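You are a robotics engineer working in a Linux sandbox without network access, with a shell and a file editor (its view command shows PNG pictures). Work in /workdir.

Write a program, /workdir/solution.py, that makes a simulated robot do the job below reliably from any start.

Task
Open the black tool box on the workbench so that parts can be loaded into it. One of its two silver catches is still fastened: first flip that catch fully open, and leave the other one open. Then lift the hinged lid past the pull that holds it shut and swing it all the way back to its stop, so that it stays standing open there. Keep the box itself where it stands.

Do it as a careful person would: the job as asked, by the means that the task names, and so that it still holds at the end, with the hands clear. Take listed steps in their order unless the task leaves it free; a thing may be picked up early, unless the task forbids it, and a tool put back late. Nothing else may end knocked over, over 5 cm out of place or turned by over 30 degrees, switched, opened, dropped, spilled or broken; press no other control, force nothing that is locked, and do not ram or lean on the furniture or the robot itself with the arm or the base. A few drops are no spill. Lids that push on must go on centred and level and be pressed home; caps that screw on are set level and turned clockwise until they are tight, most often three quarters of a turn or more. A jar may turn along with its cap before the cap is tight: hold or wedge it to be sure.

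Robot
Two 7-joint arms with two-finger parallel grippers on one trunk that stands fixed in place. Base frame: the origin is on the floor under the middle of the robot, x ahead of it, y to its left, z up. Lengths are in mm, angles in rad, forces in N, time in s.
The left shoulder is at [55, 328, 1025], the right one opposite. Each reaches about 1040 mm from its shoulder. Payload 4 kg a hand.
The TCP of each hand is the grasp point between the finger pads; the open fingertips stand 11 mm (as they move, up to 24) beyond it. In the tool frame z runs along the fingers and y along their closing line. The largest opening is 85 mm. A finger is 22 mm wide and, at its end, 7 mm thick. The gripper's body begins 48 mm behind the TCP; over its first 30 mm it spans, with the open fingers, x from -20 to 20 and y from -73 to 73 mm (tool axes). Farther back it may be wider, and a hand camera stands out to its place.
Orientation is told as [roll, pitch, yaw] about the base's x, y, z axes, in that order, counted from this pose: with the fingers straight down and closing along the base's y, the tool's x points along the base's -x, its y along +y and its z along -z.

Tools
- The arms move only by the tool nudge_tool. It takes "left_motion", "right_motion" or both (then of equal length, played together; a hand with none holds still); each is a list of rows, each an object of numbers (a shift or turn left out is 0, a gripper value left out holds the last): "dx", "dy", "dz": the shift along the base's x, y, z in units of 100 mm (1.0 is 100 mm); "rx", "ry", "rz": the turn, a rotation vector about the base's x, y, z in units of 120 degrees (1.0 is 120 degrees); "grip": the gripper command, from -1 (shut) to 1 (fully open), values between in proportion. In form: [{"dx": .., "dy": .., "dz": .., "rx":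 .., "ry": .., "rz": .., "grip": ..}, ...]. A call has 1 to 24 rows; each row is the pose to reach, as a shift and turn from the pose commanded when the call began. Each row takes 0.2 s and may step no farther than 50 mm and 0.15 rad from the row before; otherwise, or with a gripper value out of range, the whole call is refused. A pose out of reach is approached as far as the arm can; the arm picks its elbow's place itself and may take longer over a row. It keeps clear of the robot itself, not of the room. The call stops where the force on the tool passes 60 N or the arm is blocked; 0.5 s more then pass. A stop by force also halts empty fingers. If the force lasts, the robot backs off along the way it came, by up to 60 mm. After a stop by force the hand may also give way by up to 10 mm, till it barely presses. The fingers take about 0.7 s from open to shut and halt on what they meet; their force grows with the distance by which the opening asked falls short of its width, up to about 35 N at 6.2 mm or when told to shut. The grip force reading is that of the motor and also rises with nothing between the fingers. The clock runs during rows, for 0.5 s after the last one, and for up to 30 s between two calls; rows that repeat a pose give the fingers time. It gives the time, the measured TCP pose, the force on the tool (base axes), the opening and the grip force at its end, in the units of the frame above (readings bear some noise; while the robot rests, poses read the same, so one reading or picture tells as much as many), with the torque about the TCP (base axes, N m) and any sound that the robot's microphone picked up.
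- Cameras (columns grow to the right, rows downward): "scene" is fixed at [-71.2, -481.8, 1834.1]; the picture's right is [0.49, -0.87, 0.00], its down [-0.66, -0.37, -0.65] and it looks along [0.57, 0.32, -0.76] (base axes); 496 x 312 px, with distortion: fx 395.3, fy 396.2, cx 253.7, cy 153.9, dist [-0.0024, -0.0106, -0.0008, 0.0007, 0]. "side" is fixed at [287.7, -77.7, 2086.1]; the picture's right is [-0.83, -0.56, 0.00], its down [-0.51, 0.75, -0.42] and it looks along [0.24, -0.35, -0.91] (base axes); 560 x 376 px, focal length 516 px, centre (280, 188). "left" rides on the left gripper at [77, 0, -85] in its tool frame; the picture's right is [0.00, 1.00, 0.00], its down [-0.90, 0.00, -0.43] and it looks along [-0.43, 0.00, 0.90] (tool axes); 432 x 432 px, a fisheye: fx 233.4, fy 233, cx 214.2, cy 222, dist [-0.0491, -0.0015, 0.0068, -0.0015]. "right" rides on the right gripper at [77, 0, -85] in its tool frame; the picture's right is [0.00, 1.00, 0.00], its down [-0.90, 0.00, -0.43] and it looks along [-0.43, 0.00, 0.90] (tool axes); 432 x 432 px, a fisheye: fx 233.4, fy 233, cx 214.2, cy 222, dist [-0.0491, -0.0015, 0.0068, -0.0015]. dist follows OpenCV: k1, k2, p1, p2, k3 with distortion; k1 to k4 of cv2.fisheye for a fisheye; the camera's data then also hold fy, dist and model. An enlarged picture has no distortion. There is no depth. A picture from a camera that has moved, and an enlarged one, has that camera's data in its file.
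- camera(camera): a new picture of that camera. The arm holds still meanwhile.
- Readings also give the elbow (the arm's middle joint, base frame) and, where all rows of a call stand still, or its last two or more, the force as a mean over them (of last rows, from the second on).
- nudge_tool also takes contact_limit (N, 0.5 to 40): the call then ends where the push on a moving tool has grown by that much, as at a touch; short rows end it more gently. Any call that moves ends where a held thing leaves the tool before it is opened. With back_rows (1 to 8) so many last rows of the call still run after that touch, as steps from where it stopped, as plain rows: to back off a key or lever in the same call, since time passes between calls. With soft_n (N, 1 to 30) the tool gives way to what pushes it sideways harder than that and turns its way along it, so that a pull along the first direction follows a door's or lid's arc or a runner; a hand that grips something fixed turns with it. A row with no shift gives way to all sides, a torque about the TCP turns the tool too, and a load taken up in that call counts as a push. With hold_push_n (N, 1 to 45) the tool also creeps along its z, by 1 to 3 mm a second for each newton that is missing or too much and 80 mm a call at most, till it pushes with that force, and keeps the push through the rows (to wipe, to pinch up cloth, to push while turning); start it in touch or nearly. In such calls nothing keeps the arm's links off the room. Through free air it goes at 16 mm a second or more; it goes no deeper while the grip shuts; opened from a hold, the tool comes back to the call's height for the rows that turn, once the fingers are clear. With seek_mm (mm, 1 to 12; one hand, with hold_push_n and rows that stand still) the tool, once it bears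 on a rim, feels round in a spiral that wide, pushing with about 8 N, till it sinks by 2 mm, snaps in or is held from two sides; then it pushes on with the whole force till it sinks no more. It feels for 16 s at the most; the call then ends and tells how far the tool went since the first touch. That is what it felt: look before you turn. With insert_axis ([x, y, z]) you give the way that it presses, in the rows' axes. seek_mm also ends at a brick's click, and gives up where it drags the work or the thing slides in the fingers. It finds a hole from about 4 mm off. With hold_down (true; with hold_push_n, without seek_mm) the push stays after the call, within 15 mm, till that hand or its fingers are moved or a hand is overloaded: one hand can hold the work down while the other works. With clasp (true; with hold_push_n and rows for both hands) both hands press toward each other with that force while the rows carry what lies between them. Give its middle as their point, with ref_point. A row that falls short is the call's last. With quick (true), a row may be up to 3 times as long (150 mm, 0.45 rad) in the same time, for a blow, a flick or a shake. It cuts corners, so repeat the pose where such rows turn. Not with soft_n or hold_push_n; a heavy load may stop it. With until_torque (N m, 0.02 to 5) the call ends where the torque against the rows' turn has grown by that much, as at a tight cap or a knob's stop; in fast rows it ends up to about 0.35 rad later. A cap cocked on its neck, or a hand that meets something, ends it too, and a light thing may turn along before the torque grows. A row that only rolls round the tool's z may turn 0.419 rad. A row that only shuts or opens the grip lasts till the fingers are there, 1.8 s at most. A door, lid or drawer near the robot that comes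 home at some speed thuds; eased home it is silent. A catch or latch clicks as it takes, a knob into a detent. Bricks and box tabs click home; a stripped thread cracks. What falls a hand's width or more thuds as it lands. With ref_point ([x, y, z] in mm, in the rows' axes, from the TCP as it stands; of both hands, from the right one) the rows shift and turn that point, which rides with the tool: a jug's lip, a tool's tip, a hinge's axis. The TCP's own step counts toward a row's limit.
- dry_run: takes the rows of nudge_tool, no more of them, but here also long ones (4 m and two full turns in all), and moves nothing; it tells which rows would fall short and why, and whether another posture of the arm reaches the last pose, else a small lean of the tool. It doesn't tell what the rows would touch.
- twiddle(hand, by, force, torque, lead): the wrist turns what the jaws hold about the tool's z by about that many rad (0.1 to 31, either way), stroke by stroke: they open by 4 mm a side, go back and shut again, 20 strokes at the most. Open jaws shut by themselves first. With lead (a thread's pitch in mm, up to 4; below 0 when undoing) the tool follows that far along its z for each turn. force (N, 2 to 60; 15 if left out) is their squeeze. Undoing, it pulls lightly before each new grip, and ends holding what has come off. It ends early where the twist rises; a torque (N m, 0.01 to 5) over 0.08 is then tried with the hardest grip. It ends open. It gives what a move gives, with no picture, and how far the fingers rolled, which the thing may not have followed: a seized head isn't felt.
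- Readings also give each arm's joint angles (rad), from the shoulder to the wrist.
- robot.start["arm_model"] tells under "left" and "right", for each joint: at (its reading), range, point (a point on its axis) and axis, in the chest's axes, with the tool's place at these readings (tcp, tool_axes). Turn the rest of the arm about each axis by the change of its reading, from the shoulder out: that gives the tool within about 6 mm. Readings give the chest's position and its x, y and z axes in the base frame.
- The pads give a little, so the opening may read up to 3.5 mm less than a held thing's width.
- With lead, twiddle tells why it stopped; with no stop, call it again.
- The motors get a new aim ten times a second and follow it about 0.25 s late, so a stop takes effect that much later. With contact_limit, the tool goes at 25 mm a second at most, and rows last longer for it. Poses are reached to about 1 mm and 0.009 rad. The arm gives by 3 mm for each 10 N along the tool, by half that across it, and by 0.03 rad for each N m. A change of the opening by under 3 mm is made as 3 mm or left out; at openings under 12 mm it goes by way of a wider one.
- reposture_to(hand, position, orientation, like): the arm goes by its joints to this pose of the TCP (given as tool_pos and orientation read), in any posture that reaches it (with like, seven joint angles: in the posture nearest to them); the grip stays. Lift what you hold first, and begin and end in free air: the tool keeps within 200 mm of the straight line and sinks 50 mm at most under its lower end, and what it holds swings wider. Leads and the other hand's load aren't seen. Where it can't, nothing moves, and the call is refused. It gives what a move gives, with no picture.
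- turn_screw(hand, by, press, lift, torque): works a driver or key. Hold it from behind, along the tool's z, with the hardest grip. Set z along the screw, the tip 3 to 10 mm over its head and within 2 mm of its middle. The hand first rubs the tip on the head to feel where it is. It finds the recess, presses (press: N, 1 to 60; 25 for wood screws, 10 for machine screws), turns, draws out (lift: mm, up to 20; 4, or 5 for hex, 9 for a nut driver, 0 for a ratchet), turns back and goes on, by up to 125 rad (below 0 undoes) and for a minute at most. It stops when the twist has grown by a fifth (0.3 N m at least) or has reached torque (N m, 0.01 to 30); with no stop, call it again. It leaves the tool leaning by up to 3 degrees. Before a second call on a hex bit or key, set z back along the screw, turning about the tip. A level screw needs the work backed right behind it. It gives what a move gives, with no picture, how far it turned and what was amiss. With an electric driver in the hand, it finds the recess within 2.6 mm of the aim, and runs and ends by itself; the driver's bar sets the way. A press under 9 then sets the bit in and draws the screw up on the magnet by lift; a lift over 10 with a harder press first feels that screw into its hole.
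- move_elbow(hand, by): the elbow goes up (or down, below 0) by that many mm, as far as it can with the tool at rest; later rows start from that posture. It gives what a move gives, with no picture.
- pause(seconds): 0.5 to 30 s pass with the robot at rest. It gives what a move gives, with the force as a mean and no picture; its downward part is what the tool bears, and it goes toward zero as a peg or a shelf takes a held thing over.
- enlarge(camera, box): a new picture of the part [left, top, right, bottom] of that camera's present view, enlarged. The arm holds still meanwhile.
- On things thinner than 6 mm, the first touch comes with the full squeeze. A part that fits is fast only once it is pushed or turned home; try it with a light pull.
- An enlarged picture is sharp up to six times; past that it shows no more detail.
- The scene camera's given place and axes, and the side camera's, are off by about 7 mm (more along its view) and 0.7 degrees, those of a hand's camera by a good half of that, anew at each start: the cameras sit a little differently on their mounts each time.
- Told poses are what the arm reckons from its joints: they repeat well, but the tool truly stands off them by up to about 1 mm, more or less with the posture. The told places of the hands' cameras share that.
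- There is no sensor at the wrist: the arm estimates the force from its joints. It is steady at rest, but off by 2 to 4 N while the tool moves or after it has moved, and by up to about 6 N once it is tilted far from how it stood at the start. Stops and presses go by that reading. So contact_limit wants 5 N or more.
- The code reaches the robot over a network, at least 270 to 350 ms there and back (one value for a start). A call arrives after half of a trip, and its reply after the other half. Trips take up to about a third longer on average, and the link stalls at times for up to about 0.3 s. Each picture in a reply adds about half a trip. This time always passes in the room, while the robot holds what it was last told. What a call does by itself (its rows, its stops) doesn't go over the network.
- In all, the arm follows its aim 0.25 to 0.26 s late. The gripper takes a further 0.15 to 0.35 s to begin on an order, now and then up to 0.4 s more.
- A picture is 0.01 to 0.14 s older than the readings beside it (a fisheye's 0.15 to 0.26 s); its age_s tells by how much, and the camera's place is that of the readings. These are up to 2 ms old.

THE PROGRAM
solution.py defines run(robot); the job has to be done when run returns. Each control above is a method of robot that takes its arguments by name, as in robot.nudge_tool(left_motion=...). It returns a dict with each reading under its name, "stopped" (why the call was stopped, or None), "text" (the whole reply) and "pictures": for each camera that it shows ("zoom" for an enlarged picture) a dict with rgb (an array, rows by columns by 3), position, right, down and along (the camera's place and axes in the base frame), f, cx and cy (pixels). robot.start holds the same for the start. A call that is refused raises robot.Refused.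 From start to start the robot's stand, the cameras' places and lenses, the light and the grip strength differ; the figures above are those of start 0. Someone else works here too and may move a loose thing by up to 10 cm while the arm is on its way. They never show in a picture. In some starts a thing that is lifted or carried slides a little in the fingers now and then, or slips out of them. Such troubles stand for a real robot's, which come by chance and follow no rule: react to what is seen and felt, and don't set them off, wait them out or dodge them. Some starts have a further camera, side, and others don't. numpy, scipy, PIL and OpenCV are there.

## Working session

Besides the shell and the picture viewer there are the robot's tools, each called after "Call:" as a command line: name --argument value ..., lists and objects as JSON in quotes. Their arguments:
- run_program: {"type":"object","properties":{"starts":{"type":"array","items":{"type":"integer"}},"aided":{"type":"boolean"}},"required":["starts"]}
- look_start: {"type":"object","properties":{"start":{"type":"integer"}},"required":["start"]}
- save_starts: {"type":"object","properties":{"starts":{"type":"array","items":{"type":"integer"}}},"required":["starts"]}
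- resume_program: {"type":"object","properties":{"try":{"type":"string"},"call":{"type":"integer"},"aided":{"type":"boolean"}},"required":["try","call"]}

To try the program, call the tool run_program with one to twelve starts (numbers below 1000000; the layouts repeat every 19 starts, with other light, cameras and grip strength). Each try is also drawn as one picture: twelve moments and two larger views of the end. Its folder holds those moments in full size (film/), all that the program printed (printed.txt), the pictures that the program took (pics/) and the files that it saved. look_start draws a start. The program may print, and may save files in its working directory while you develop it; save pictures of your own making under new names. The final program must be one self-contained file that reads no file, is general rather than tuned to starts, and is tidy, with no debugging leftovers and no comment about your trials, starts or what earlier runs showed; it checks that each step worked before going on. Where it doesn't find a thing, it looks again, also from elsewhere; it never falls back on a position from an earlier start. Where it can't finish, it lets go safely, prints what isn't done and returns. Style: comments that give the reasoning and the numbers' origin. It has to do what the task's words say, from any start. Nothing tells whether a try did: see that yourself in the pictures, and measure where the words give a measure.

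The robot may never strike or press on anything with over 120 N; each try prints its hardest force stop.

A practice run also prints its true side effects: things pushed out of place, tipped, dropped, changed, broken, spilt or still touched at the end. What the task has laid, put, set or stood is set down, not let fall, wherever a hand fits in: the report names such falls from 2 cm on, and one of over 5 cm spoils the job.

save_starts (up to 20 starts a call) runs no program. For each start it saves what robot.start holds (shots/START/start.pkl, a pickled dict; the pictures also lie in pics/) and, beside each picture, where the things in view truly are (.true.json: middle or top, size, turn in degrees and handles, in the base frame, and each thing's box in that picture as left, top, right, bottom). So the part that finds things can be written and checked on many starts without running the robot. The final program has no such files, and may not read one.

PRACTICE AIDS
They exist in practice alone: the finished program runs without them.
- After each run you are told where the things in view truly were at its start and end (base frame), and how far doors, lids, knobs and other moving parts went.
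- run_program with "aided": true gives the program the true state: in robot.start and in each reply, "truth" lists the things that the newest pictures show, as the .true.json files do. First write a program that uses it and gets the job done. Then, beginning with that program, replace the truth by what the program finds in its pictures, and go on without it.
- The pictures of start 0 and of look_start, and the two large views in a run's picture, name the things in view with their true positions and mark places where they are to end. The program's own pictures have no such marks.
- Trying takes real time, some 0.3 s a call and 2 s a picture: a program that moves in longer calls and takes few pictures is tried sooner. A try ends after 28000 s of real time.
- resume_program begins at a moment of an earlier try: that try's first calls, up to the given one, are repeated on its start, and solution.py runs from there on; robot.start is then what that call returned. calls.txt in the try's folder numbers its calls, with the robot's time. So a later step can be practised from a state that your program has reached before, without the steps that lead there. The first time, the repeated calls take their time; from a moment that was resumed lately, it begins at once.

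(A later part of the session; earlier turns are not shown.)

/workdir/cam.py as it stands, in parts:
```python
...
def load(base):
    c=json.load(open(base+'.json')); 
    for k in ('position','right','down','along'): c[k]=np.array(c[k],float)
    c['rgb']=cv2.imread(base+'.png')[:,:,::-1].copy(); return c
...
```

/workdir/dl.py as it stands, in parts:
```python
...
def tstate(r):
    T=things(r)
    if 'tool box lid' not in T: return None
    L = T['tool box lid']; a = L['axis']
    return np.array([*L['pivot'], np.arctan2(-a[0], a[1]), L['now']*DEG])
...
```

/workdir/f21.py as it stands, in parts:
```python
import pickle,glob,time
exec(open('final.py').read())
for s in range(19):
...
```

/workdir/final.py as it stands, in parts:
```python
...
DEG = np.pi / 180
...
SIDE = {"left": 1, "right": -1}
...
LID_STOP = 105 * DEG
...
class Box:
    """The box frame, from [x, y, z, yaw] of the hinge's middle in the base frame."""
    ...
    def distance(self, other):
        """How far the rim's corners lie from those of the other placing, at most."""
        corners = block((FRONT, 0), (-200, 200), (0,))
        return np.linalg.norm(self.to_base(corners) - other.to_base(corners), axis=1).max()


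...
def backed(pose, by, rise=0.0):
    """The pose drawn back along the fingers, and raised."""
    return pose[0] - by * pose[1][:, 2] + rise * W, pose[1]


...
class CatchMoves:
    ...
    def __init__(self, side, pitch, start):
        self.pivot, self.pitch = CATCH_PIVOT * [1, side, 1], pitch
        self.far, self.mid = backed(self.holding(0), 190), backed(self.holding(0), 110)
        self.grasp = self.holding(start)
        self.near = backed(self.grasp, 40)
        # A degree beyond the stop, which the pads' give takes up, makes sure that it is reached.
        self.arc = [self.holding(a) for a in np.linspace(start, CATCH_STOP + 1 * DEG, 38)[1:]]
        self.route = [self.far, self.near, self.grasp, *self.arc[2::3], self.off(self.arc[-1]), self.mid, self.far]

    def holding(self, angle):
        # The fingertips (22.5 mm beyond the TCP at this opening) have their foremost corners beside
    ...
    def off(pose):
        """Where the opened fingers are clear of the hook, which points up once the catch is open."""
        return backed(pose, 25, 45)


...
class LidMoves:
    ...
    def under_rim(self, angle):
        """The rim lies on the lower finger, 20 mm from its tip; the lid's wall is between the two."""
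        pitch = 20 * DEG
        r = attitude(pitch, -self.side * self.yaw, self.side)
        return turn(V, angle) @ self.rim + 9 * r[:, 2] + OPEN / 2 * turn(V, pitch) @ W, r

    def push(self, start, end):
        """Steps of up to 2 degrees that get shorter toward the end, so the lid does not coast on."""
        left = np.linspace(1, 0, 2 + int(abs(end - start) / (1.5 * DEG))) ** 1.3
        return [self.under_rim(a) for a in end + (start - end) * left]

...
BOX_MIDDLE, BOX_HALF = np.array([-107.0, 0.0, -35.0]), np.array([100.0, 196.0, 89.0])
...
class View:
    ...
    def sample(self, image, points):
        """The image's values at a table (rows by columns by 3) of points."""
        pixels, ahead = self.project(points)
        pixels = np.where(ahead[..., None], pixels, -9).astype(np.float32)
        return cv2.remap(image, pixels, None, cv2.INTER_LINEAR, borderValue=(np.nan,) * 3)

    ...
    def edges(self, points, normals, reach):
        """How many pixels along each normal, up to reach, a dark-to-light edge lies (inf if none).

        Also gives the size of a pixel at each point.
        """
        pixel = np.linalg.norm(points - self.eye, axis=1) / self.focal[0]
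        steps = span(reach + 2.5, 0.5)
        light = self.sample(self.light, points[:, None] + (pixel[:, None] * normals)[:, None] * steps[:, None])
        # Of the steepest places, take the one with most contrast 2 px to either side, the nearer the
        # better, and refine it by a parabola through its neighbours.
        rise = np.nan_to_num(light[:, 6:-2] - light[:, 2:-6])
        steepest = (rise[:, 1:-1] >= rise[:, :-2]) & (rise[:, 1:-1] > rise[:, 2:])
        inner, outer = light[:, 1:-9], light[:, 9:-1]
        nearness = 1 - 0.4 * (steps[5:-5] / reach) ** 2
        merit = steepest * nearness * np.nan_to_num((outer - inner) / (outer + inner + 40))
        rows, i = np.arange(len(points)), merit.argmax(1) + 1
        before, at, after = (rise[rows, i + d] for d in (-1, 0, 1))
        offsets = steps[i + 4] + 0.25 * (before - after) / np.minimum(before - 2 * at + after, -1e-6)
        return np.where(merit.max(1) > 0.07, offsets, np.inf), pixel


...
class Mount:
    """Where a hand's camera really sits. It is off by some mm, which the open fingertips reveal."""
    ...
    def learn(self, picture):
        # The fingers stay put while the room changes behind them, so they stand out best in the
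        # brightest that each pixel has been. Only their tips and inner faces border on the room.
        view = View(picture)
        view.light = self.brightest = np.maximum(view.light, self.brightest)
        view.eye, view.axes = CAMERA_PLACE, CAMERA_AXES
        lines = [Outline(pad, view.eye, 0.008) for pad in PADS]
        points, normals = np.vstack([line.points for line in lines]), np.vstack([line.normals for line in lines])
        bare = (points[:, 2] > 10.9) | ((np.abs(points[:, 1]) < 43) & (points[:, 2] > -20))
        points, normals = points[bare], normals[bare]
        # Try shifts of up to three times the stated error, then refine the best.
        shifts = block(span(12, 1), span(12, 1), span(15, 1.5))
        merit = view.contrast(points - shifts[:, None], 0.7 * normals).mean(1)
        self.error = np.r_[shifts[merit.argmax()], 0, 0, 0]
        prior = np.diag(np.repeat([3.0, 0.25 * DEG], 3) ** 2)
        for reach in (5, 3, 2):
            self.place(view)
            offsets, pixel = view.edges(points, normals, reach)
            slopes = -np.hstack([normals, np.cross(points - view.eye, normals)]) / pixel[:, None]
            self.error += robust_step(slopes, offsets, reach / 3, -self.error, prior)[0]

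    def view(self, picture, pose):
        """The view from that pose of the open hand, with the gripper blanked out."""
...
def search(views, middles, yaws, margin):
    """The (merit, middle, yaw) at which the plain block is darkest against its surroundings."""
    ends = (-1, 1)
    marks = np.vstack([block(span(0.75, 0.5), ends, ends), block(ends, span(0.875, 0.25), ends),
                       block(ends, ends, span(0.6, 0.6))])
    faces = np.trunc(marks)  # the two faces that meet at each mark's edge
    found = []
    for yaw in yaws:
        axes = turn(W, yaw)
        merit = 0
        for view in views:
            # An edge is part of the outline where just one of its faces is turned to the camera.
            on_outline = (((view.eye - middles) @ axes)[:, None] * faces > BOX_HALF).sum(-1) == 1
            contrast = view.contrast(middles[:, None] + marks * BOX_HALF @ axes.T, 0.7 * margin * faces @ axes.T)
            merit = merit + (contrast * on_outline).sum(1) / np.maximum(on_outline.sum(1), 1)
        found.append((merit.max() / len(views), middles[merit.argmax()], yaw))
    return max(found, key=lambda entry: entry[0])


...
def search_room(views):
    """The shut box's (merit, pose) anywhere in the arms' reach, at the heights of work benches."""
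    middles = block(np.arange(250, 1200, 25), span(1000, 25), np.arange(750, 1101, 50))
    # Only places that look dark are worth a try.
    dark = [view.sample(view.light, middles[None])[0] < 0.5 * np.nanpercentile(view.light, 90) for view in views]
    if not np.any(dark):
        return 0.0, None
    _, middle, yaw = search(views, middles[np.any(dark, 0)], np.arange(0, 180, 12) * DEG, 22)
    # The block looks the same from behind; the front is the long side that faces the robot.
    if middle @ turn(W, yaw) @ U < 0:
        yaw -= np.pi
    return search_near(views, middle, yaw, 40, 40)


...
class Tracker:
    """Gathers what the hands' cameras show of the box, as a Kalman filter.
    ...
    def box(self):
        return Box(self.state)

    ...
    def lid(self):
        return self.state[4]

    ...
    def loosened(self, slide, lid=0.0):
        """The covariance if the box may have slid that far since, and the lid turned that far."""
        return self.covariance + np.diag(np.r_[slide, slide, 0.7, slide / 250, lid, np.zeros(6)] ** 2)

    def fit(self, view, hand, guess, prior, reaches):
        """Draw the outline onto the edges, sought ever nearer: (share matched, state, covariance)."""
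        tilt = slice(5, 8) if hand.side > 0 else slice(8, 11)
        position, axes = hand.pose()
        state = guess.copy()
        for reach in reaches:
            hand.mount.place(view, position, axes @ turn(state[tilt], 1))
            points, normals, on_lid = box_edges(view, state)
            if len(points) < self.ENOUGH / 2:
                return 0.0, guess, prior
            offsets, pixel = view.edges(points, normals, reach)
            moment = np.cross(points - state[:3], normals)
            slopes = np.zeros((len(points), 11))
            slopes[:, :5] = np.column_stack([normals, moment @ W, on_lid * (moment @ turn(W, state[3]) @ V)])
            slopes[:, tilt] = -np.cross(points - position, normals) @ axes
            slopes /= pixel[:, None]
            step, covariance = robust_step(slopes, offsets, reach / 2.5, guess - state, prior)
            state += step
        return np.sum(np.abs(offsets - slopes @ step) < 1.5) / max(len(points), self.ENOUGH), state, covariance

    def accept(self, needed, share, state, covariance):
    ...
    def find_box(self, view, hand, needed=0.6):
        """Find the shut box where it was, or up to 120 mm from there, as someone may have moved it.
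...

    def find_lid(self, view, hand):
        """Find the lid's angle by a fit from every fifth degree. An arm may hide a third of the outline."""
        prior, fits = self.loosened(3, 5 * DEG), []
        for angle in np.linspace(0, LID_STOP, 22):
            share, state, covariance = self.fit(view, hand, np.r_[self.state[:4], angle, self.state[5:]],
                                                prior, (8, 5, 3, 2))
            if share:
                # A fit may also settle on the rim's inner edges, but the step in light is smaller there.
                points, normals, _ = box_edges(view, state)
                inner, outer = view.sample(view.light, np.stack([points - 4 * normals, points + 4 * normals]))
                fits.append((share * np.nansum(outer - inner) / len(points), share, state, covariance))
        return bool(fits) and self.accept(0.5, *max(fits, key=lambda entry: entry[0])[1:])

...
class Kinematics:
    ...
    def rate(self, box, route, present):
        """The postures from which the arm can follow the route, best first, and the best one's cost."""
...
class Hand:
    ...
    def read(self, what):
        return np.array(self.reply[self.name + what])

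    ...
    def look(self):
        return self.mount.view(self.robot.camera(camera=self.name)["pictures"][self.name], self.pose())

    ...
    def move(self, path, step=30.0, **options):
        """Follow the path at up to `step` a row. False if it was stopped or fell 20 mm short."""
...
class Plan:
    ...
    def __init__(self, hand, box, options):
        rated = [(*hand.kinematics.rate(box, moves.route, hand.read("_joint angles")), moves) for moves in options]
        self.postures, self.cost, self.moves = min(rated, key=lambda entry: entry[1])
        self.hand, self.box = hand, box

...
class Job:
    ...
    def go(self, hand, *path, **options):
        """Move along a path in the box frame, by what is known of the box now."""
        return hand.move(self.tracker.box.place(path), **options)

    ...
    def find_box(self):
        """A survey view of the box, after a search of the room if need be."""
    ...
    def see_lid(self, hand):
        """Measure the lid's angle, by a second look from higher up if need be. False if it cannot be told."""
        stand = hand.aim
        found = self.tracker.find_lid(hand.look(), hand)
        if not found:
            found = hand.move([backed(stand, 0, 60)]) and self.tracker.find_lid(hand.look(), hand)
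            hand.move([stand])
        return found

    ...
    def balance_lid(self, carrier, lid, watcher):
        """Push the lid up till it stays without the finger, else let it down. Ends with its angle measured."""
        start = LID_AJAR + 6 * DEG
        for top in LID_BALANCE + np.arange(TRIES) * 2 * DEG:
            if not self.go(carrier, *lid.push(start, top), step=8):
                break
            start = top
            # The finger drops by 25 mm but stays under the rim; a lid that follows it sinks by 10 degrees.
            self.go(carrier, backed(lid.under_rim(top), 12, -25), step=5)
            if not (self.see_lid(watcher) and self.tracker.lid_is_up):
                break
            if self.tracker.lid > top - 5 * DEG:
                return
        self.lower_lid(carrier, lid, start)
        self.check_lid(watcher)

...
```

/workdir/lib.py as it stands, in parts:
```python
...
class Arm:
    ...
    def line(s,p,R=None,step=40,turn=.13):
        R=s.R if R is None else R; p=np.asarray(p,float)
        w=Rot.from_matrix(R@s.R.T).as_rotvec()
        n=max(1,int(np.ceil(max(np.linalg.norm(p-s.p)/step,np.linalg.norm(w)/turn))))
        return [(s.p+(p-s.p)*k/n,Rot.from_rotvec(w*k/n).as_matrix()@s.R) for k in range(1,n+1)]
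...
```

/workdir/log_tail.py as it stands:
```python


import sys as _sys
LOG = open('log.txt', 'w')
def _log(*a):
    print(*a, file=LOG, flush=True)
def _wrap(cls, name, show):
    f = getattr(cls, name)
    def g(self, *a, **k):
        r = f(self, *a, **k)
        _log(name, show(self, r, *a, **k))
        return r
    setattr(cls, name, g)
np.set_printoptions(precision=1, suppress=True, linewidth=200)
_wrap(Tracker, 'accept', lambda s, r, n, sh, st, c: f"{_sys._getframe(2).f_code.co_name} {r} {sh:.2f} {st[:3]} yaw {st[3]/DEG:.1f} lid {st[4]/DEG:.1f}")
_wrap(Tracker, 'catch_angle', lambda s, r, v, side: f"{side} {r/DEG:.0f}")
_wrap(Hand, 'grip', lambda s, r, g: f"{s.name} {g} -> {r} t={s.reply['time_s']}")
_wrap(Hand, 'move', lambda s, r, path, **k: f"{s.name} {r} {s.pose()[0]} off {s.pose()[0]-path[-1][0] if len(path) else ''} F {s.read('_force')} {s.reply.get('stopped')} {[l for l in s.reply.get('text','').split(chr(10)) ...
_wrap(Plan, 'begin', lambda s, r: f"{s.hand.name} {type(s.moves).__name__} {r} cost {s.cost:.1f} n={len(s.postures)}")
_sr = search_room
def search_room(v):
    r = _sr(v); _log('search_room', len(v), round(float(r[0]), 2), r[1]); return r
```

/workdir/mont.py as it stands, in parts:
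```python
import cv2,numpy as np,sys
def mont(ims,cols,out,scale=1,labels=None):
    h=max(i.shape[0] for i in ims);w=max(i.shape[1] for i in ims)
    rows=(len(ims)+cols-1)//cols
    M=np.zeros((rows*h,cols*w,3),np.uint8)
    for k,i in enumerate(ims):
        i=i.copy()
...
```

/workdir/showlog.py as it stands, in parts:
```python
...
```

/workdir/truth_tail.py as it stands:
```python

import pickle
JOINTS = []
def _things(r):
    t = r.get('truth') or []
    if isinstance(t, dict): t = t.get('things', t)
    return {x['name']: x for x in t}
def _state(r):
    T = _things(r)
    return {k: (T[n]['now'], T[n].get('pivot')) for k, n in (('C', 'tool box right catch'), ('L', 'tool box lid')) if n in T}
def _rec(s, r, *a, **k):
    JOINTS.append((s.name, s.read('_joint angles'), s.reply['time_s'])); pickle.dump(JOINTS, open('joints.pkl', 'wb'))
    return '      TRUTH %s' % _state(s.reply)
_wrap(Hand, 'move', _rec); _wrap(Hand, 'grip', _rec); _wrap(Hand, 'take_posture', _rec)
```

Call:
run_program --starts '[3,7,8]' --aided true

```text
start 3: the program ran to its end; ended at 212 s after 74 calls; force stops 0; side effects: none; picture: runs/020_start3/film.png
truly, at the start (base frame, mm): tool box right catch middle [489.0, -572.0, 953.0], turned to -0.0 degrees (shut 0.0, open 90.0); tool box lid middle [599.0, -460.0, 970.0], turned to -0.0 degrees (shut 0.0, open 105.0); glue bottle cap middle [410.0, 350.0, 960.0], turned 90.0 degrees; wood glue bottle middle [410.0, 350.0, 875.0], turned 90.0 degrees; wood scrap middle [454.0, 228.0, 808.0], turned 150.0 degrees; steel parts dish middle [470.0, 215.0, 816.0], turned 180.0 degrees; wood scrap middle [488.0, 227.0, 808.0], turned -160.0 degrees; wood scrap middle [455.0, 200.0, 808.0], turned -175.0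 degrees; glue dish middle [540.0, 330.0, 813.0], turned 180.0 degrees; wood scrap middle [484.0, 199.0, 809.0], turned -105.0 degrees; tool box left catch middle [436.0, -348.0, 901.0], turned to 90.0 degrees (shut 0.0, open 90.0); hand brush middle [525.0, 100.0, 839.0], turned 180.0 degrees; glue cup middle [615.0, 370.0, 825.0], turned 180.0 degrees; drill direction switch middle [474.0, -44.0, 964.0], slid to 4.0 (shut -4.0, open 4.0); cordless drill middle [481.0, -40.0, 936.0], turned 0.0 degrees; drill trigger middle [502.0, -40.0, 952.0], slid to -0.0 (shut 0.0, open 9.0)
truly, at the end (base frame, mm): tool box right catch middle [435.0, -573.0, 901.0], turned to 90.0 degrees (shut 0.0, open 90.0); tool box lid middle [774.0, -460.0, 1020.0], turned to 105.0 degrees (shut 0.0, open 105.0); tool box left catch middle [435.0, -349.0, 901.0], turned to 90.0 degrees (shut 0.0, open 90.0); drill direction switch middle [474.0, -44.0, 964.0], slid to 4.0 (shut -4.0, open 4.0); cordless drill middle [481.0, -40.0, 936.0], turned 0.0 degrees; drill trigger middle [502.0, -40.0, 952.0], slid to -0.0 (shut 0.0, open 9.0); drill chuck middle [577.0, -40.0, 996.0], turned to -0.0 degrees (shut 0.0, open 360.0); drill battery middle [480.0, -40.0, 823.0], turned 0.0 degrees; hand brush middle [525.0, 100.0, 839.0], turned 180.0 degrees; tool box middle [599.0, -460.0, 865.0], turned -90.0 degrees
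truly, parts that move: tool box right catch turns from 0 (shut) to 90 (open) degrees: -0 at the start, -0 to 90 on the way, 90 at the end; tool box lid turns from 0 (shut) to 105 (open) degrees: -0 at the start, -0 to 105 on the way, 105 at the end; tool box left catch turns from 0 (shut) to 90 (open) degrees: 90 at the start, 90 to 90 on the way, 90 at the end; drill direction switch slides from -4 (shut) to 4 (open) mm: 4 at the start, 4 to 4 on the way, 4 at the end; drill trigger slides from 0 (shut) to 9 (open) mm: -0 at the start, -0 to -0 on the way, -0 at the end; spare bar clamp release tab turns from 0 (shut) to 18 (open) degrees: -0 at the start, -0 to -0 on the way, -0 at the end; drill chuck turns from 0 (shut) to 360 (open) degrees: -0 at the start, -0 to -0 on the way, -0 at the end
Done: both catches are open and the lid stands at 106 degrees.

start 7: the program ran to its end; ended at 206 s after 73 calls; force stops 0; side effects: none; picture: runs/020_start7/film.png
truly, at the start (base frame, mm): tool box right catch middle [821.0, -58.0, 953.0], turned to -0.0 degrees (shut 0.0, open 90.0); tool box lid middle [820.0, 98.0, 970.0], turned to -0.0 degrees (shut 0.0, open 105.0); drill direction switch middle [437.0, 304.0, 964.0], slid to 4.0 (shut -4.0, open 4.0); cordless drill middle [439.0, 312.0, 936.0], turned 45.0 degrees; drill chuck middle [507.0, 380.0, 996.0], turned to -0.0 degrees (shut 0.0, open 360.0)
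truly, at the end (base frame, mm): tool box right catch middle [783.0, -97.0, 901.0], turned to 90.0 degrees (shut 0.0, open 90.0); tool box lid middle [944.0, 221.0, 1020.0], turned to 105.0 degrees (shut 0.0, open 105.0); tool box left catch middle [625.0, 62.0, 901.0], turned to 90.0 degrees (shut 0.0, open 90.0); drill direction switch middle [437.0, 304.0, 964.0], slid to 4.0 (shut -4.0, open 4.0); drill chuck middle [507.0, 380.0, 996.0], turned to -0.0 degrees (shut 0.0, open 360.0); drill trigger middle [454.0, 327.0, 952.0], slid to -0.0 (shut 0.0, open 9.0); cordless drill middle [439.0, 312.0, 936.0], turned 45.0 degrees; aluminium ruler middle [1022.0, -194.0, 801.0], turned -132.0 degrees; short video lamp middle [638.0, -680.0, 793.0], turned -135.0 degrees; tool box middle [820.0, 98.0, 865.0], turned -45.0 degrees
truly, parts that move: tool box right catch turns from 0 (shut) to 90 (open) degrees: -0 at the start, -0 to 90 on the way, 90 at the end; tool box lid turns from 0 (shut) to 105 (open) degrees: -0 at the start, -0 to 105 on the way, 105 at the end; drill direction switch slides from -4 (shut) to 4 (open) mm: 4 at the start, 4 to 4 on the way, 4 at the end; drill chuck turns from 0 (shut) to 360 (open) degrees: -0 at the start, -0 to -0 on the way, -0 at the end; tool box left catch turns from 0 (shut) to 90 (open) degrees: 90 at the start, 90 to 90 on the way, 90 at the end; drill trigger slides from 0 (shut) to 9 (open) mm: -0 at the start, -0 to -0 on the way, -0 at the end; spare bar clamp release tab turns from 0 (shut) to 18 (open) degrees: -0 at the start, -0 to -0 on the way, -0 at the end
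Done: both catches are open and the lid stands at 105 degrees.

start 8: the program ran to its end; ended at 258 s after 89 calls; force stops 0; side effects: none; picture: runs/020_start8/film.png
truly, at the start (base frame, mm): tool box right catch middle [857.0, -23.0, 953.0], turned to -0.0 degrees (shut 0.0, open 90.0); tool box lid middle [855.0, 134.0, 970.0], turned to -0.0 degrees (shut 0.0, open 105.0); drill direction switch middle [473.0, 340.0, 964.0], slid to 4.0 (shut -4.0, open 4.0); cordless drill middle [474.0, 347.0, 936.0], turned 45.0 degrees; drill chuck middle [542.0, 415.0, 996.0], turned to -0.0 degrees (shut 0.0, open 360.0)
truly, at the end (base frame, mm): tool box right catch middle [825.0, -82.0, 901.0], turned to 90.0 degrees (shut 0.0, open 90.0); tool box lid middle [950.0, 252.0, 1020.0], turned to 105.0 degrees (shut 0.0, open 105.0); tool box left catch middle [651.0, 59.0, 901.0], turned to 90.0 degrees (shut 0.0, open 90.0); drill direction switch middle [473.0, 340.0, 964.0], slid to 4.0 (shut -4.0, open 4.0); cordless drill middle [474.0, 347.0, 936.0], turned 45.0 degrees; drill trigger middle [490.0, 362.0, 952.0], slid to -0.0 (shut 0.0, open 9.0); drill chuck middle [542.0, 415.0, 996.0], turned to -0.0 degrees (shut 0.0, open 360.0); aluminium ruler middle [1057.0, -159.0, 801.0], turned -132.0 degrees; tool box middle [840.0, 116.0, 865.0], turned -39.0 degrees; short video lamp middle [673.0, -645.0, 793.0], turned -135.0 degrees
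truly, parts that move: tool box right catch turns from 0 (shut) to 90 (open) degrees: -0 at the start, -0 to 90 on the way, 90 at the end; tool box lid turns from 0 (shut) to 105 (open) degrees: -0 at the start, -0 to 105 on the way, 105 at the end; drill direction switch slides from -4 (shut) to 4 (open) mm: 4 at the start, 4 to 4 on the way, 4 at the end; drill chuck turns from 0 (shut) to 360 (open) degrees: -0 at the start, -0 to -0 on the way, -0 at the end; tool box left catch turns from 0 (shut) to 90 (open) degrees: 90 at the start, 90 to 90 on the way, 90 at the end; drill trigger slides from 0 (shut) to 9 (open) mm: -0 at the start, -0 to -0 on the way, -0 at the end; spare bar clamp release tab turns from 0 (shut) to 18 (open) degrees: -0 at the start, -0 to -0 on the way, -0 at the end
Not done: the catches are open, but I cannot see how the lid stands.
```

```bash
cd /workdir && python3 showlog.py runs/020_start8 | tail -45 | cut -c1-170; python3 showlog.py runs/020_start3 | tail -12 | cut -c1-170
```

```text
== runs/020_start8
move left True  F [ 0.1 -0.1  0.1] None [] L=-0.0 [931.0, 209.0, 928.0]
search_room 2 0.24 [920.8 201.5 930.    0.8]
begin right SurveyMoves True cost 0.4 n=57
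catch_angle 1 87
catch_angle -1 0
begin right CatchMoves True cost 2.9 n=43
begin right SurveyMoves True cost 0.2 n=58
catch_angle 1 90
catch_angle -1 90
### FAULT A
begin right LipMoves True cost 1.3 n=53
begin left LidMoves True cost 3.6 n=46
begin right SurveyMoves True cost 0.4 n=58
catch_angle 1 87
catch_angle -1 90
begin right LipMoves True cost 1.3 n=53
begin left LidMoves True cost 3.6 n=46
move right True  F [ 2.5 -1.9 -4.4] None [] L=12.8 [930.0, 209.0, 928.0]
move left True  F [-1.1 -2.1 -4.1] None [] L=18.0 [930.0, 209.0, 928.0]
### FAULT B
move left True  F [-1.5 -2.  -2. ] None [] L=62.2 [930.0, 209.0, 928.0]
move left True  F [-1.8 -3.  -1.7] None [] L=53.6 [930.0, 209.0, 928.0]
accept find_lid True 0.79 [930.2 208.2 928. ] yaw 44.6 lid 53.2
move left True  F [-1.6 -1.1 -4.6] None [] L=65.4 [925.0, 207.0, 928.0]
move left True  F [-1.7  0.9 -2.5] None [] L=56.1 [925.0, 207.0, 928.0]
accept find_lid True 0.76 [925.4 207.4 927.7] yaw 45.5 lid 55.6
move left True  F [-0.7 -1.4 -5.3] None [] L=70.5 [907.0, 199.0, 928.0]
move left True  F [-1.4 -1.1 -1.6] None [] L=104.8 [907.0, 198.0, 928.0]
accept find_lid False 0.31 [925.9 205.3 927.4] yaw 45.5 lid 73.5
accept find_lid False 0.31 [925.4 205.3 927.6] yaw 45.5 lid 78.3
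accept find_lid False 0.37 [925.3 205.6 927.2] yaw 45.6 lid 88.8
accept find_lid False 0.31 [924.9 206.2 927.6] yaw 45.3 lid 76.1

catch_angle -1 90
begin right LidMoves True cost 2.8 n=30
begin left LipMoves True cost 2.5 n=61
accept find_box False 0.53 [ 705.2 -461.7  926.9] yaw -0.1 lid 0.0
move left True  F [ 1.  -0.4 -1.5] None [] L=12.2 [705.0, -460.0, 928.0]
move right True  F [-1.6  2.  -4.4] None [] L=17.6 [705.0, -460.0, 928.0]
### FAULT C
move right True  F [-1.9  1.5 -3. ] None [] L=105.0 [705.0, -460.0, 928.0]
accept find_lid True 0.85 [ 703.6 -462.1  926.9] yaw -0.2 lid 105.6
balance None
accept find_lid True 0.89 [ 704.2 -462.7  926.3] yaw -0.2 lid 105.6
```

View /workdir/runs/020_start8/film.png

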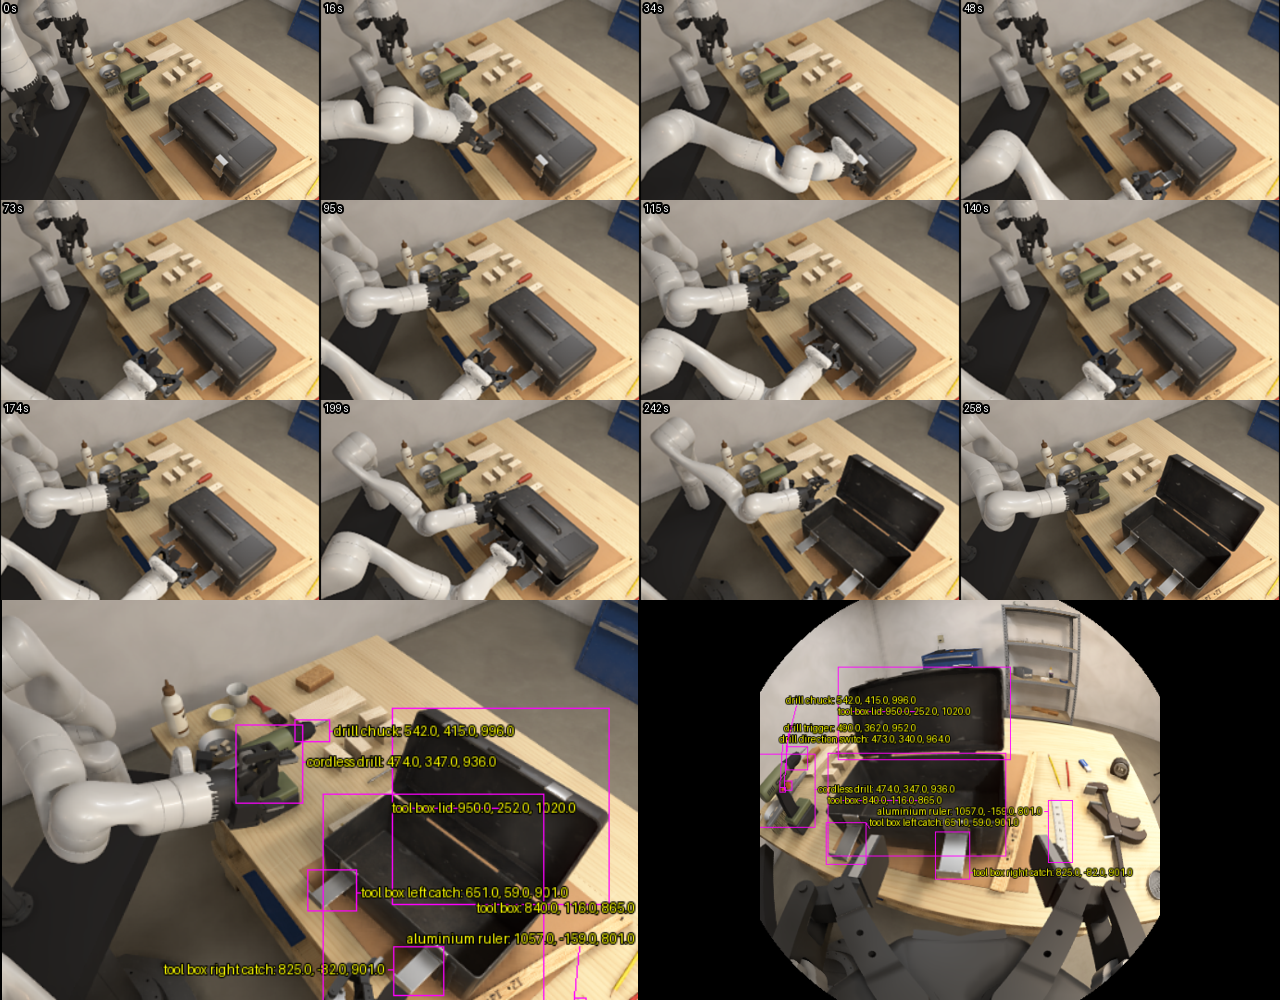

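```bash
cd /workdir && python3 - <<'EOF'
s=open('final.py').read()
def rep(a,b):
    global s
    assert s.count(a)==1,(s.count(a),a)
    s=s.replace(a,b)
rep('''            start = top
            # The finger drops by 25 mm but stays under the rim; a lid that follows it sinks by 10 degrees.
            self.go(carrier, backed(lid.under_rim(top), 12, -25), step=5)
''','''            # The finger goes back along the rim's arc, so a lid that follows rests where it did before.
            start = top - 10 * DEG
            self.go(carrier, *lid.push(top, start), step=8)
''')
rep('''    def find_lid(self, view, hand):
        """Find the lid's angle by a fit from every fifth degree. An arm may hide a third of the outline."""
        prior, fits = self.loosened(3, 5 * DEG), []
        for angle in np.linspace(0, LID_STOP, 22):
            share, state, covariance = self.fit(view, hand, np.r_[self.state[:4], angle, self.state[5:]],
                                                prior, (8, 5, 3, 2))
''','''    def find_lid(self, view, hand, slide):
        """Find the lid's angle by a fit from every fifth degree, if the box has slid no more than that.

        An arm may hide a third of the outline, so a match on half of it will do.
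        """
        prior, fits = self.loosened(slide, 5 * DEG), []
        reaches = [pixels for pixels in (25, 18, 12, 8, 5, 3, 2) if pixels <= slide + 5]
        for angle in np.linspace(0, LID_STOP, 22):
            guess = np.r_[self.state[:4], angle, self.state[5:]]
            share, state, covariance = self.fit(view, hand, guess, prior, reaches)
''')
rep('''        found = self.tracker.find_lid(hand.look(), hand)
        if not found:
            found = hand.move([backed(stand, 0, 60)]) and self.tracker.find_lid(hand.look(), hand)
''','''        found = self.tracker.find_lid(hand.look(), hand, slide=3)
        if not found:
            found = hand.move([backed(stand, 0, 60)]) and self.tracker.find_lid(hand.look(), hand, slide=20)
''')
open('final.py','w').write(s)
EOF
cat > f22.py <<'EOF'
exec(open('final.py').read()+open('dl.py').read())
import sys,copy,time
class H:
    def __init__(s,n): s.side=SIDE[n]; s.mount=Mount()
    def pose(s): return s.p
for path in sys.argv[1:]:
    D=pickle.load(open(path+'/dump.pkl','rb')); st=D[0]['reply']; hands={n:H(n) for n in SIDE}
    for n in SIDE: hands[n].mount.learn(st['pictures'][n])
    T=Tracker(tstate(st)[:4]); lifter=[e['cam'] for e in D if e['tag']=='lip_mid'][0]
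    for d in D:
        if d['cam'] not in SIDE: continue
        h=hands[d['cam']]; h.p=d['pose']; tag=d['tag']
        isbox=tag in('survey','catch_far','catch_mid','catch_near','lid_far','lip_far','lip_mid')
        islid=(tag in('balance','end','lip_far') and d['cam']==lifter)
        if not (isbox or islid): continue
        v=h.mount.view(d['reply']['pictures'][d['cam']],h.p); t=tstate(d['reply'])
        if isbox: T.find_box(v,h)
        if islid:
            s=f"{path[-1]} {tag:8s} {t[4]/DEG:5.1f} :"
            for du,dv,dy in ((0,0,0),(-10,3,2),(20,-8,-5),(-20,10,5),(15,15,0)):
                X=copy.deepcopy(T); X.state[:3]+=X.box.axes@[du,dv,0]; X.state[3]+=dy*DEG
                k='a' if X.find_lid(v,h,3) else 'b' if X.find_lid(v,h,20) else '-'
                s+=f' | {k} {X.lid/DEG:5.1f} d{X.box.distance(Box(t)):3.0f}'
            print(s,flush=True)
EOF
python3 f22.py runs/009_start[3-8]
```

```text
3 lip_far   -0.0 : | a   0.7 d  2 | a   2.5 d  7 | b   0.9 d  2 | b   0.8 d  1 | b   1.3 d  1
3 balance   68.2 : | a  68.5 d  1 | a  68.5 d  8 | b  68.6 d  1 | b  68.4 d  2 | b  68.5 d  2
3 end      105.0 : | a 105.8 d  2 | a 104.8 d  6 | b 105.6 d  2 | b 105.8 d  1 | a 100.4 d 14
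4 lip_far   -0.0 : | a   0.2 d  3 | a   0.1 d  5 | b   0.3 d  3 | b   0.3 d  3 | a  -3.8 d 16
4 balance   68.3 : | a  68.4 d  2 | a  71.9 d 11 | b  68.1 d  2 | b  68.4 d  2 | b  68.3 d  1
4 end      105.0 : | a 105.9 d  3 | a 108.0 d  9 | b 105.6 d  2 | b 105.2 d  2 | b 105.1 d  1
5 lip_far   -0.0 : | a   0.1 d  3 | a   0.2 d  5 | b   0.2 d  3 | b   0.2 d  3 | a  -3.7 d 18
5 balance   68.4 : | a  68.4 d  3 | a  70.5 d  7 | b  68.3 d  2 | b  68.0 d  2 | b  68.5 d  3
5 end      105.0 : | a 105.8 d  3 | a 107.5 d  8 | b 105.5 d  3 | b 105.8 d  3 | b 105.7 d  3
6 lip_far   -0.0 : | a   0.9 d  2 | a   1.9 d  6 | b   1.0 d  2 | b   2.0 d  1 | b   1.3 d  1
6 balance   67.8 : | a  68.5 d  2 | a  68.4 d  6 | b  68.8 d  2 | b  68.6 d  2 | a 114.6 d 20
6 end      105.0 : | a 105.0 d  3 | a 104.2 d  3 | b 104.8 d  3 | b 105.0 d  3 | a  99.3 d 17
7 lip_far   -0.0 : | a   0.5 d  1 | a   0.3 d  4 | b   0.2 d  1 | b   0.3 d  1 | a  -3.2 d 15
7 balance   68.2 : | a  68.5 d  2 | a 109.7 d 10 | b  68.4 d  3 | b  68.4 d  2 | b  68.5 d  3
7 end      105.0 : | a 106.3 d  2 | a 108.8 d  8 | b 106.0 d  3 | b 106.5 d  1 | a 105.3 d 10
8 lip_far   -0.0 : | a   0.2 d  3 | a   0.2 d  4 | b   0.3 d  4 | b   0.2 d  3 | a  -3.3 d 16
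8 balance   68.6 : | a  68.4 d  3 | a  70.2 d  4 | b  68.7 d  4 | b  68.7 d  3 | b  68.8 d  3
8 end      105.0 : | a 104.8 d  3 | a 106.7 d  4 | b 104.5 d  4 | b 105.0 d  3 | a 105.6 d 16
```

```bash
cd /workdir && sed -i "s/k='a' if X.find_lid(v,h,3) else 'b' if X.find_lid(v,h,20) else '-'/k='b' if X.find_lid(v,h,SL) else '-'/; s/^import sys,copy,time/import sys,copy,time,os\nSL=float(os.environ['SL'])/; s/((0,0,0),/((0,0,0),(4,-3,-1),/" f22.py && (SL=20 python3 f22.py runs/009_start[3-8] > /tmp/a.txt & SL=13 python3 f22.py runs/009_start[3-8] > /tmp/b.txt; wait); cat /tmp/a.txt; echo; cat /tmp/b.txt
```

```text
3 lip_far   -0.0 : | b   0.6 d  2 | b   0.8 d  2 | b   0.6 d  2 | b   0.9 d  2 | b   0.8 d  1 | b   1.3 d  1
3 balance   68.2 : | b  68.5 d  2 | b  68.5 d  2 | b  68.5 d  2 | b  68.6 d  1 | b  68.4 d  2 | b  68.5 d  2
3 end      105.0 : | b 105.8 d  2 | b 105.6 d  2 | b 105.5 d  2 | b 105.6 d  2 | b 105.8 d  1 | b 105.5 d  2
4 lip_far   -0.0 : | b   0.2 d  3 | b   0.3 d  3 | b   0.3 d  3 | b   0.3 d  3 | b   0.3 d  3 | b   0.1 d  3
4 balance   68.3 : | b  68.2 d  1 | b  68.2 d  1 | b  68.3 d  2 | b  68.1 d  2 | b  68.4 d  2 | b  68.3 d  1
4 end      105.0 : | b 105.8 d  3 | b 105.1 d  1 | b 105.1 d  2 | b 105.6 d  2 | b 105.2 d  2 | b 105.1 d  1
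5 lip_far   -0.0 : | b   0.3 d  3 | b   0.2 d  3 | b   0.1 d  3 | b   0.2 d  3 | b   0.2 d  3 | b   0.3 d  3
5 balance   68.4 : | b  68.4 d  2 | b  68.1 d  2 | b  68.4 d  2 | b  68.3 d  2 | b  68.0 d  2 | b  68.5 d  3
5 end      105.0 : | b 105.7 d  3 | b 105.8 d  3 | b 105.9 d  3 | b 105.5 d  3 | b 105.8 d  3 | b 105.7 d  3
6 lip_far   -0.0 : | b   0.6 d  2 | b   1.0 d  1 | b   1.6 d  1 | b   1.0 d  2 | b   2.0 d  1 | b   1.3 d  1
6 balance   67.8 : | b  68.8 d  2 | b  68.7 d  2 | b  68.7 d  2 | b  68.8 d  2 | b  68.6 d  2 | b  68.5 d  2
6 end      105.0 : | b 104.8 d  3 | b 104.7 d  3 | b 104.7 d  2 | b 104.8 d  3 | b 105.0 d  3 | b 104.9 d  3
7 lip_far   -0.0 : | b   0.4 d  1 | b   0.3 d  1 | b   0.2 d  1 | b   0.2 d  1 | b   0.3 d  1 | b   0.3 d  1
7 balance   68.2 : | b  68.4 d  3 | b  68.4 d  3 | b  68.5 d  3 | b  68.4 d  3 | b  68.4 d  2 | b  68.5 d  3
7 end      105.0 : | b 106.3 d  2 | b 106.2 d  2 | b 106.3 d  2 | b 106.0 d  3 | b 106.5 d  1 | b 106.2 d  2
8 lip_far   -0.0 : | b   0.3 d  3 | b   0.3 d  3 | b   0.2 d  3 | b   0.3 d  4 | b   0.2 d  3 | b   0.3 d  3
8 balance   68.6 : | b  68.3 d  4 | b  68.8 d  3 | b  68.5 d  3 | b  68.7 d  4 | b  68.7 d  3 | b  68.8 d  3
8 end      105.0 : | b 104.6 d  4 | b 104.8 d  4 | b 104.9 d  4 | b 104.5 d  4 | b 105.0 d  3 | b 104.6 d  4

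3 lip_far   -0.0 : | b   0.9 d  2 | b   0.9 d  2 | b   1.5 d  1 | b   0.8 d  2 | b   0.9 d  1 | b   1.7 d  1
3 balance   68.2 : | b  68.7 d  2 | b  68.8 d  2 | b  68.4 d  2 | b  68.8 d  1 | b  68.5 d  2 | b  68.6 d  2
3 end      105.0 : | b 105.8 d  2 | b 105.8 d  1 | b 105.0 d  1 | b 106.0 d  2 | b 105.6 d  1 | b 105.4 d  2
4 lip_far   -0.0 : | b   0.2 d  3 | b   0.2 d  3 | b   0.3 d  3 | b   0.2 d  3 | b   0.3 d  3 | b   0.3 d  3
4 balance   68.3 : | b  68.1 d  2 | b  68.2 d  2 | b  68.3 d  2 | b  68.3 d  1 | b  68.2 d  2 | b  68.3 d  1
4 end      105.0 : | b 105.5 d  2 | b 104.9 d  1 | b 105.7 d  3 | b 105.1 d  1 | b 105.5 d  3 | b 105.8 d  2
5 lip_far   -0.0 : | b   0.2 d  3 | b   0.2 d  3 | b   0.1 d  3 | b   0.3 d  2 | b   0.2 d  3 | b   0.4 d  3
5 balance   68.4 : | b  68.5 d  3 | b  68.4 d  2 | b  68.5 d  3 | b  68.4 d  2 | b  68.3 d  3 | b  68.5 d  3
5 end      105.0 : | b 105.6 d  3 | b 105.6 d  3 | b 105.7 d  3 | b 104.7 d  3 | b 105.6 d  3 | b 105.2 d  3
6 lip_far   -0.0 : | b   1.4 d  1 | b   0.7 d  2 | b   2.0 d  1 | b   0.7 d  3 | b   1.4 d  1 | b   1.0 d  1
6 balance   67.8 : | b  68.8 d  2 | b  68.8 d  2 | b  68.6 d  2 | b  68.5 d  3 | b  68.5 d  2 | b  68.8 d  2
6 end      105.0 : | b 104.9 d  3 | b 104.8 d  3 | b 104.9 d  2 | b 104.6 d  3 | b 104.3 d  2 | b 104.9 d  3
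7 lip_far   -0.0 : | b   0.3 d  1 | b   0.3 d  1 | b   0.3 d  1 | b   0.5 d  1 | b   0.3 d  2 | b   0.4 d  1
7 balance   68.2 : | b  68.5 d  3 | b  68.4 d  3 | b  68.4 d  3 | b  68.3 d  3 | b  68.7 d  2 | b  68.3 d  3
7 end      105.0 : | b 106.2 d  2 | b 106.1 d  2 | b 106.5 d  2 | b 105.3 d  3 | b 106.2 d  2 | b 105.6 d  2
8 lip_far   -0.0 : | b   0.3 d  3 | b   0.3 d  3 | b   0.2 d  3 | b   0.4 d  4 | b   0.2 d  3 | b   0.3 d  3
8 balance   68.6 : | b  68.6 d  3 | b  68.7 d  3 | b  68.7 d  3 | b  68.5 d  4 | b  68.5 d  3 | b  68.5 d  4
8 end      105.0 : | b 104.6 d  4 | b 104.8 d  4 | b 105.1 d  3 | b 104.6 d  4 | b 105.1 d  3 | b 104.5 d  4
```

```bash
cd /workdir && python3 - <<'EOF'
s=open('final.py').read()
def rep(a,b):
    global s
    assert s.count(a)==1,(s.count(a),a)
    s=s.replace(a,b)
rep('''    def find_lid(self, view, hand, slide):
        """Find the lid's angle by a fit from every fifth degree, if the box has slid no more than that.

        An arm may hide a third of the outline, so a match on half of it will do.
        """
        prior, fits = self.loosened(slide, 5 * DEG), []
        reaches = [pixels for pixels in (25, 18, 12, 8, 5, 3, 2) if pixels <= slide + 5]
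''','''    def find_lid(self, view, hand):
        """Find the lid's angle by a fit from every fifth degree. The box may have slid by 20 mm.

        An arm may hide a third of the outline, so a match on half of it will do.
        """
        prior, fits = self.loosened(20, 5 * DEG), []
''')
rep("self.fit(view, hand, guess, prior, reaches)\n","self.fit(view, hand, guess, prior, (25, 18, 12, 8, 5, 3, 2))\n")
rep("hand, slide=3)","hand)")
rep("hand, slide=20)","hand)")
rep('''        self.route = [self.far, self.near, self.grasp, *self.arc[2::3], self.off(self.arc[-1]), self.mid, self.far]
''','''        self.route = [self.far, self.near, self.grasp, *self.arc[2::3],
                      self.off(self.arc[-1]), self.mid, self.far]
''')
rep('''        points, normals = np.vstack([line.points for line in lines]), np.vstack([line.normals for line in lines])
''','''        points = np.vstack([line.points for line in lines])
        normals = np.vstack([line.normals for line in lines])
''')
rep('''            contrast = view.contrast(middles[:, None] + marks * BOX_HALF @ axes.T, 0.7 * margin * faces @ axes.T)
''','''            points = middles[:, None] + marks * BOX_HALF @ axes.T
            contrast = view.contrast(points, 0.7 * margin * faces @ axes.T)
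''')
rep('''    dark = [view.sample(view.light, middles[None])[0] < 0.5 * np.nanpercentile(view.light, 90) for view in views]
''','''    dark = [view.sample(view.light, middles[None])[0] < 0.5 * np.nanpercentile(view.light, 90)
            for view in views]
''')
rep('''        return np.sum(np.abs(offsets - slopes @ step) < 1.5) / max(len(points), self.ENOUGH), state, covariance
''','''        matched = np.sum(np.abs(offsets - slopes @ step) < 1.5)
        return matched / max(len(points), self.ENOUGH), state, covariance
''')
rep('''        rated = [(*hand.kinematics.rate(box, moves.route, hand.read("_joint angles")), moves) for moves in options]
''','''        present = hand.read("_joint angles")
        rated = [(*hand.kinematics.rate(box, moves.route, present), moves) for moves in options]
''')
rep('''        light = self.sample(self.light, points[:, None] + (pixel[:, None] * normals)[:, None] * steps[:, None])
''','''        across = (pixel[:, None] * normals)[:, None] * steps[:, None]
        light = self.sample(self.light, points[:, None] + across)
''')
rep('"""Push the lid up till it stays without the finger, else let it down. Ends with its angle measured."""','"""Push the lid up till it stays by itself, else let it down. Ends with its angle measured."""')
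open('final.py','w').write(s)
EOF
awk 'length>110{print FNR": "length": "$0}' final.py
(cat final.py log_tail.py truth_tail.py fault2.py; echo "PLAN=['B','BD','B']") > solution.py; python3 -c "exec(open('solution.py').read())" && echo ok
```

```text
ok
```

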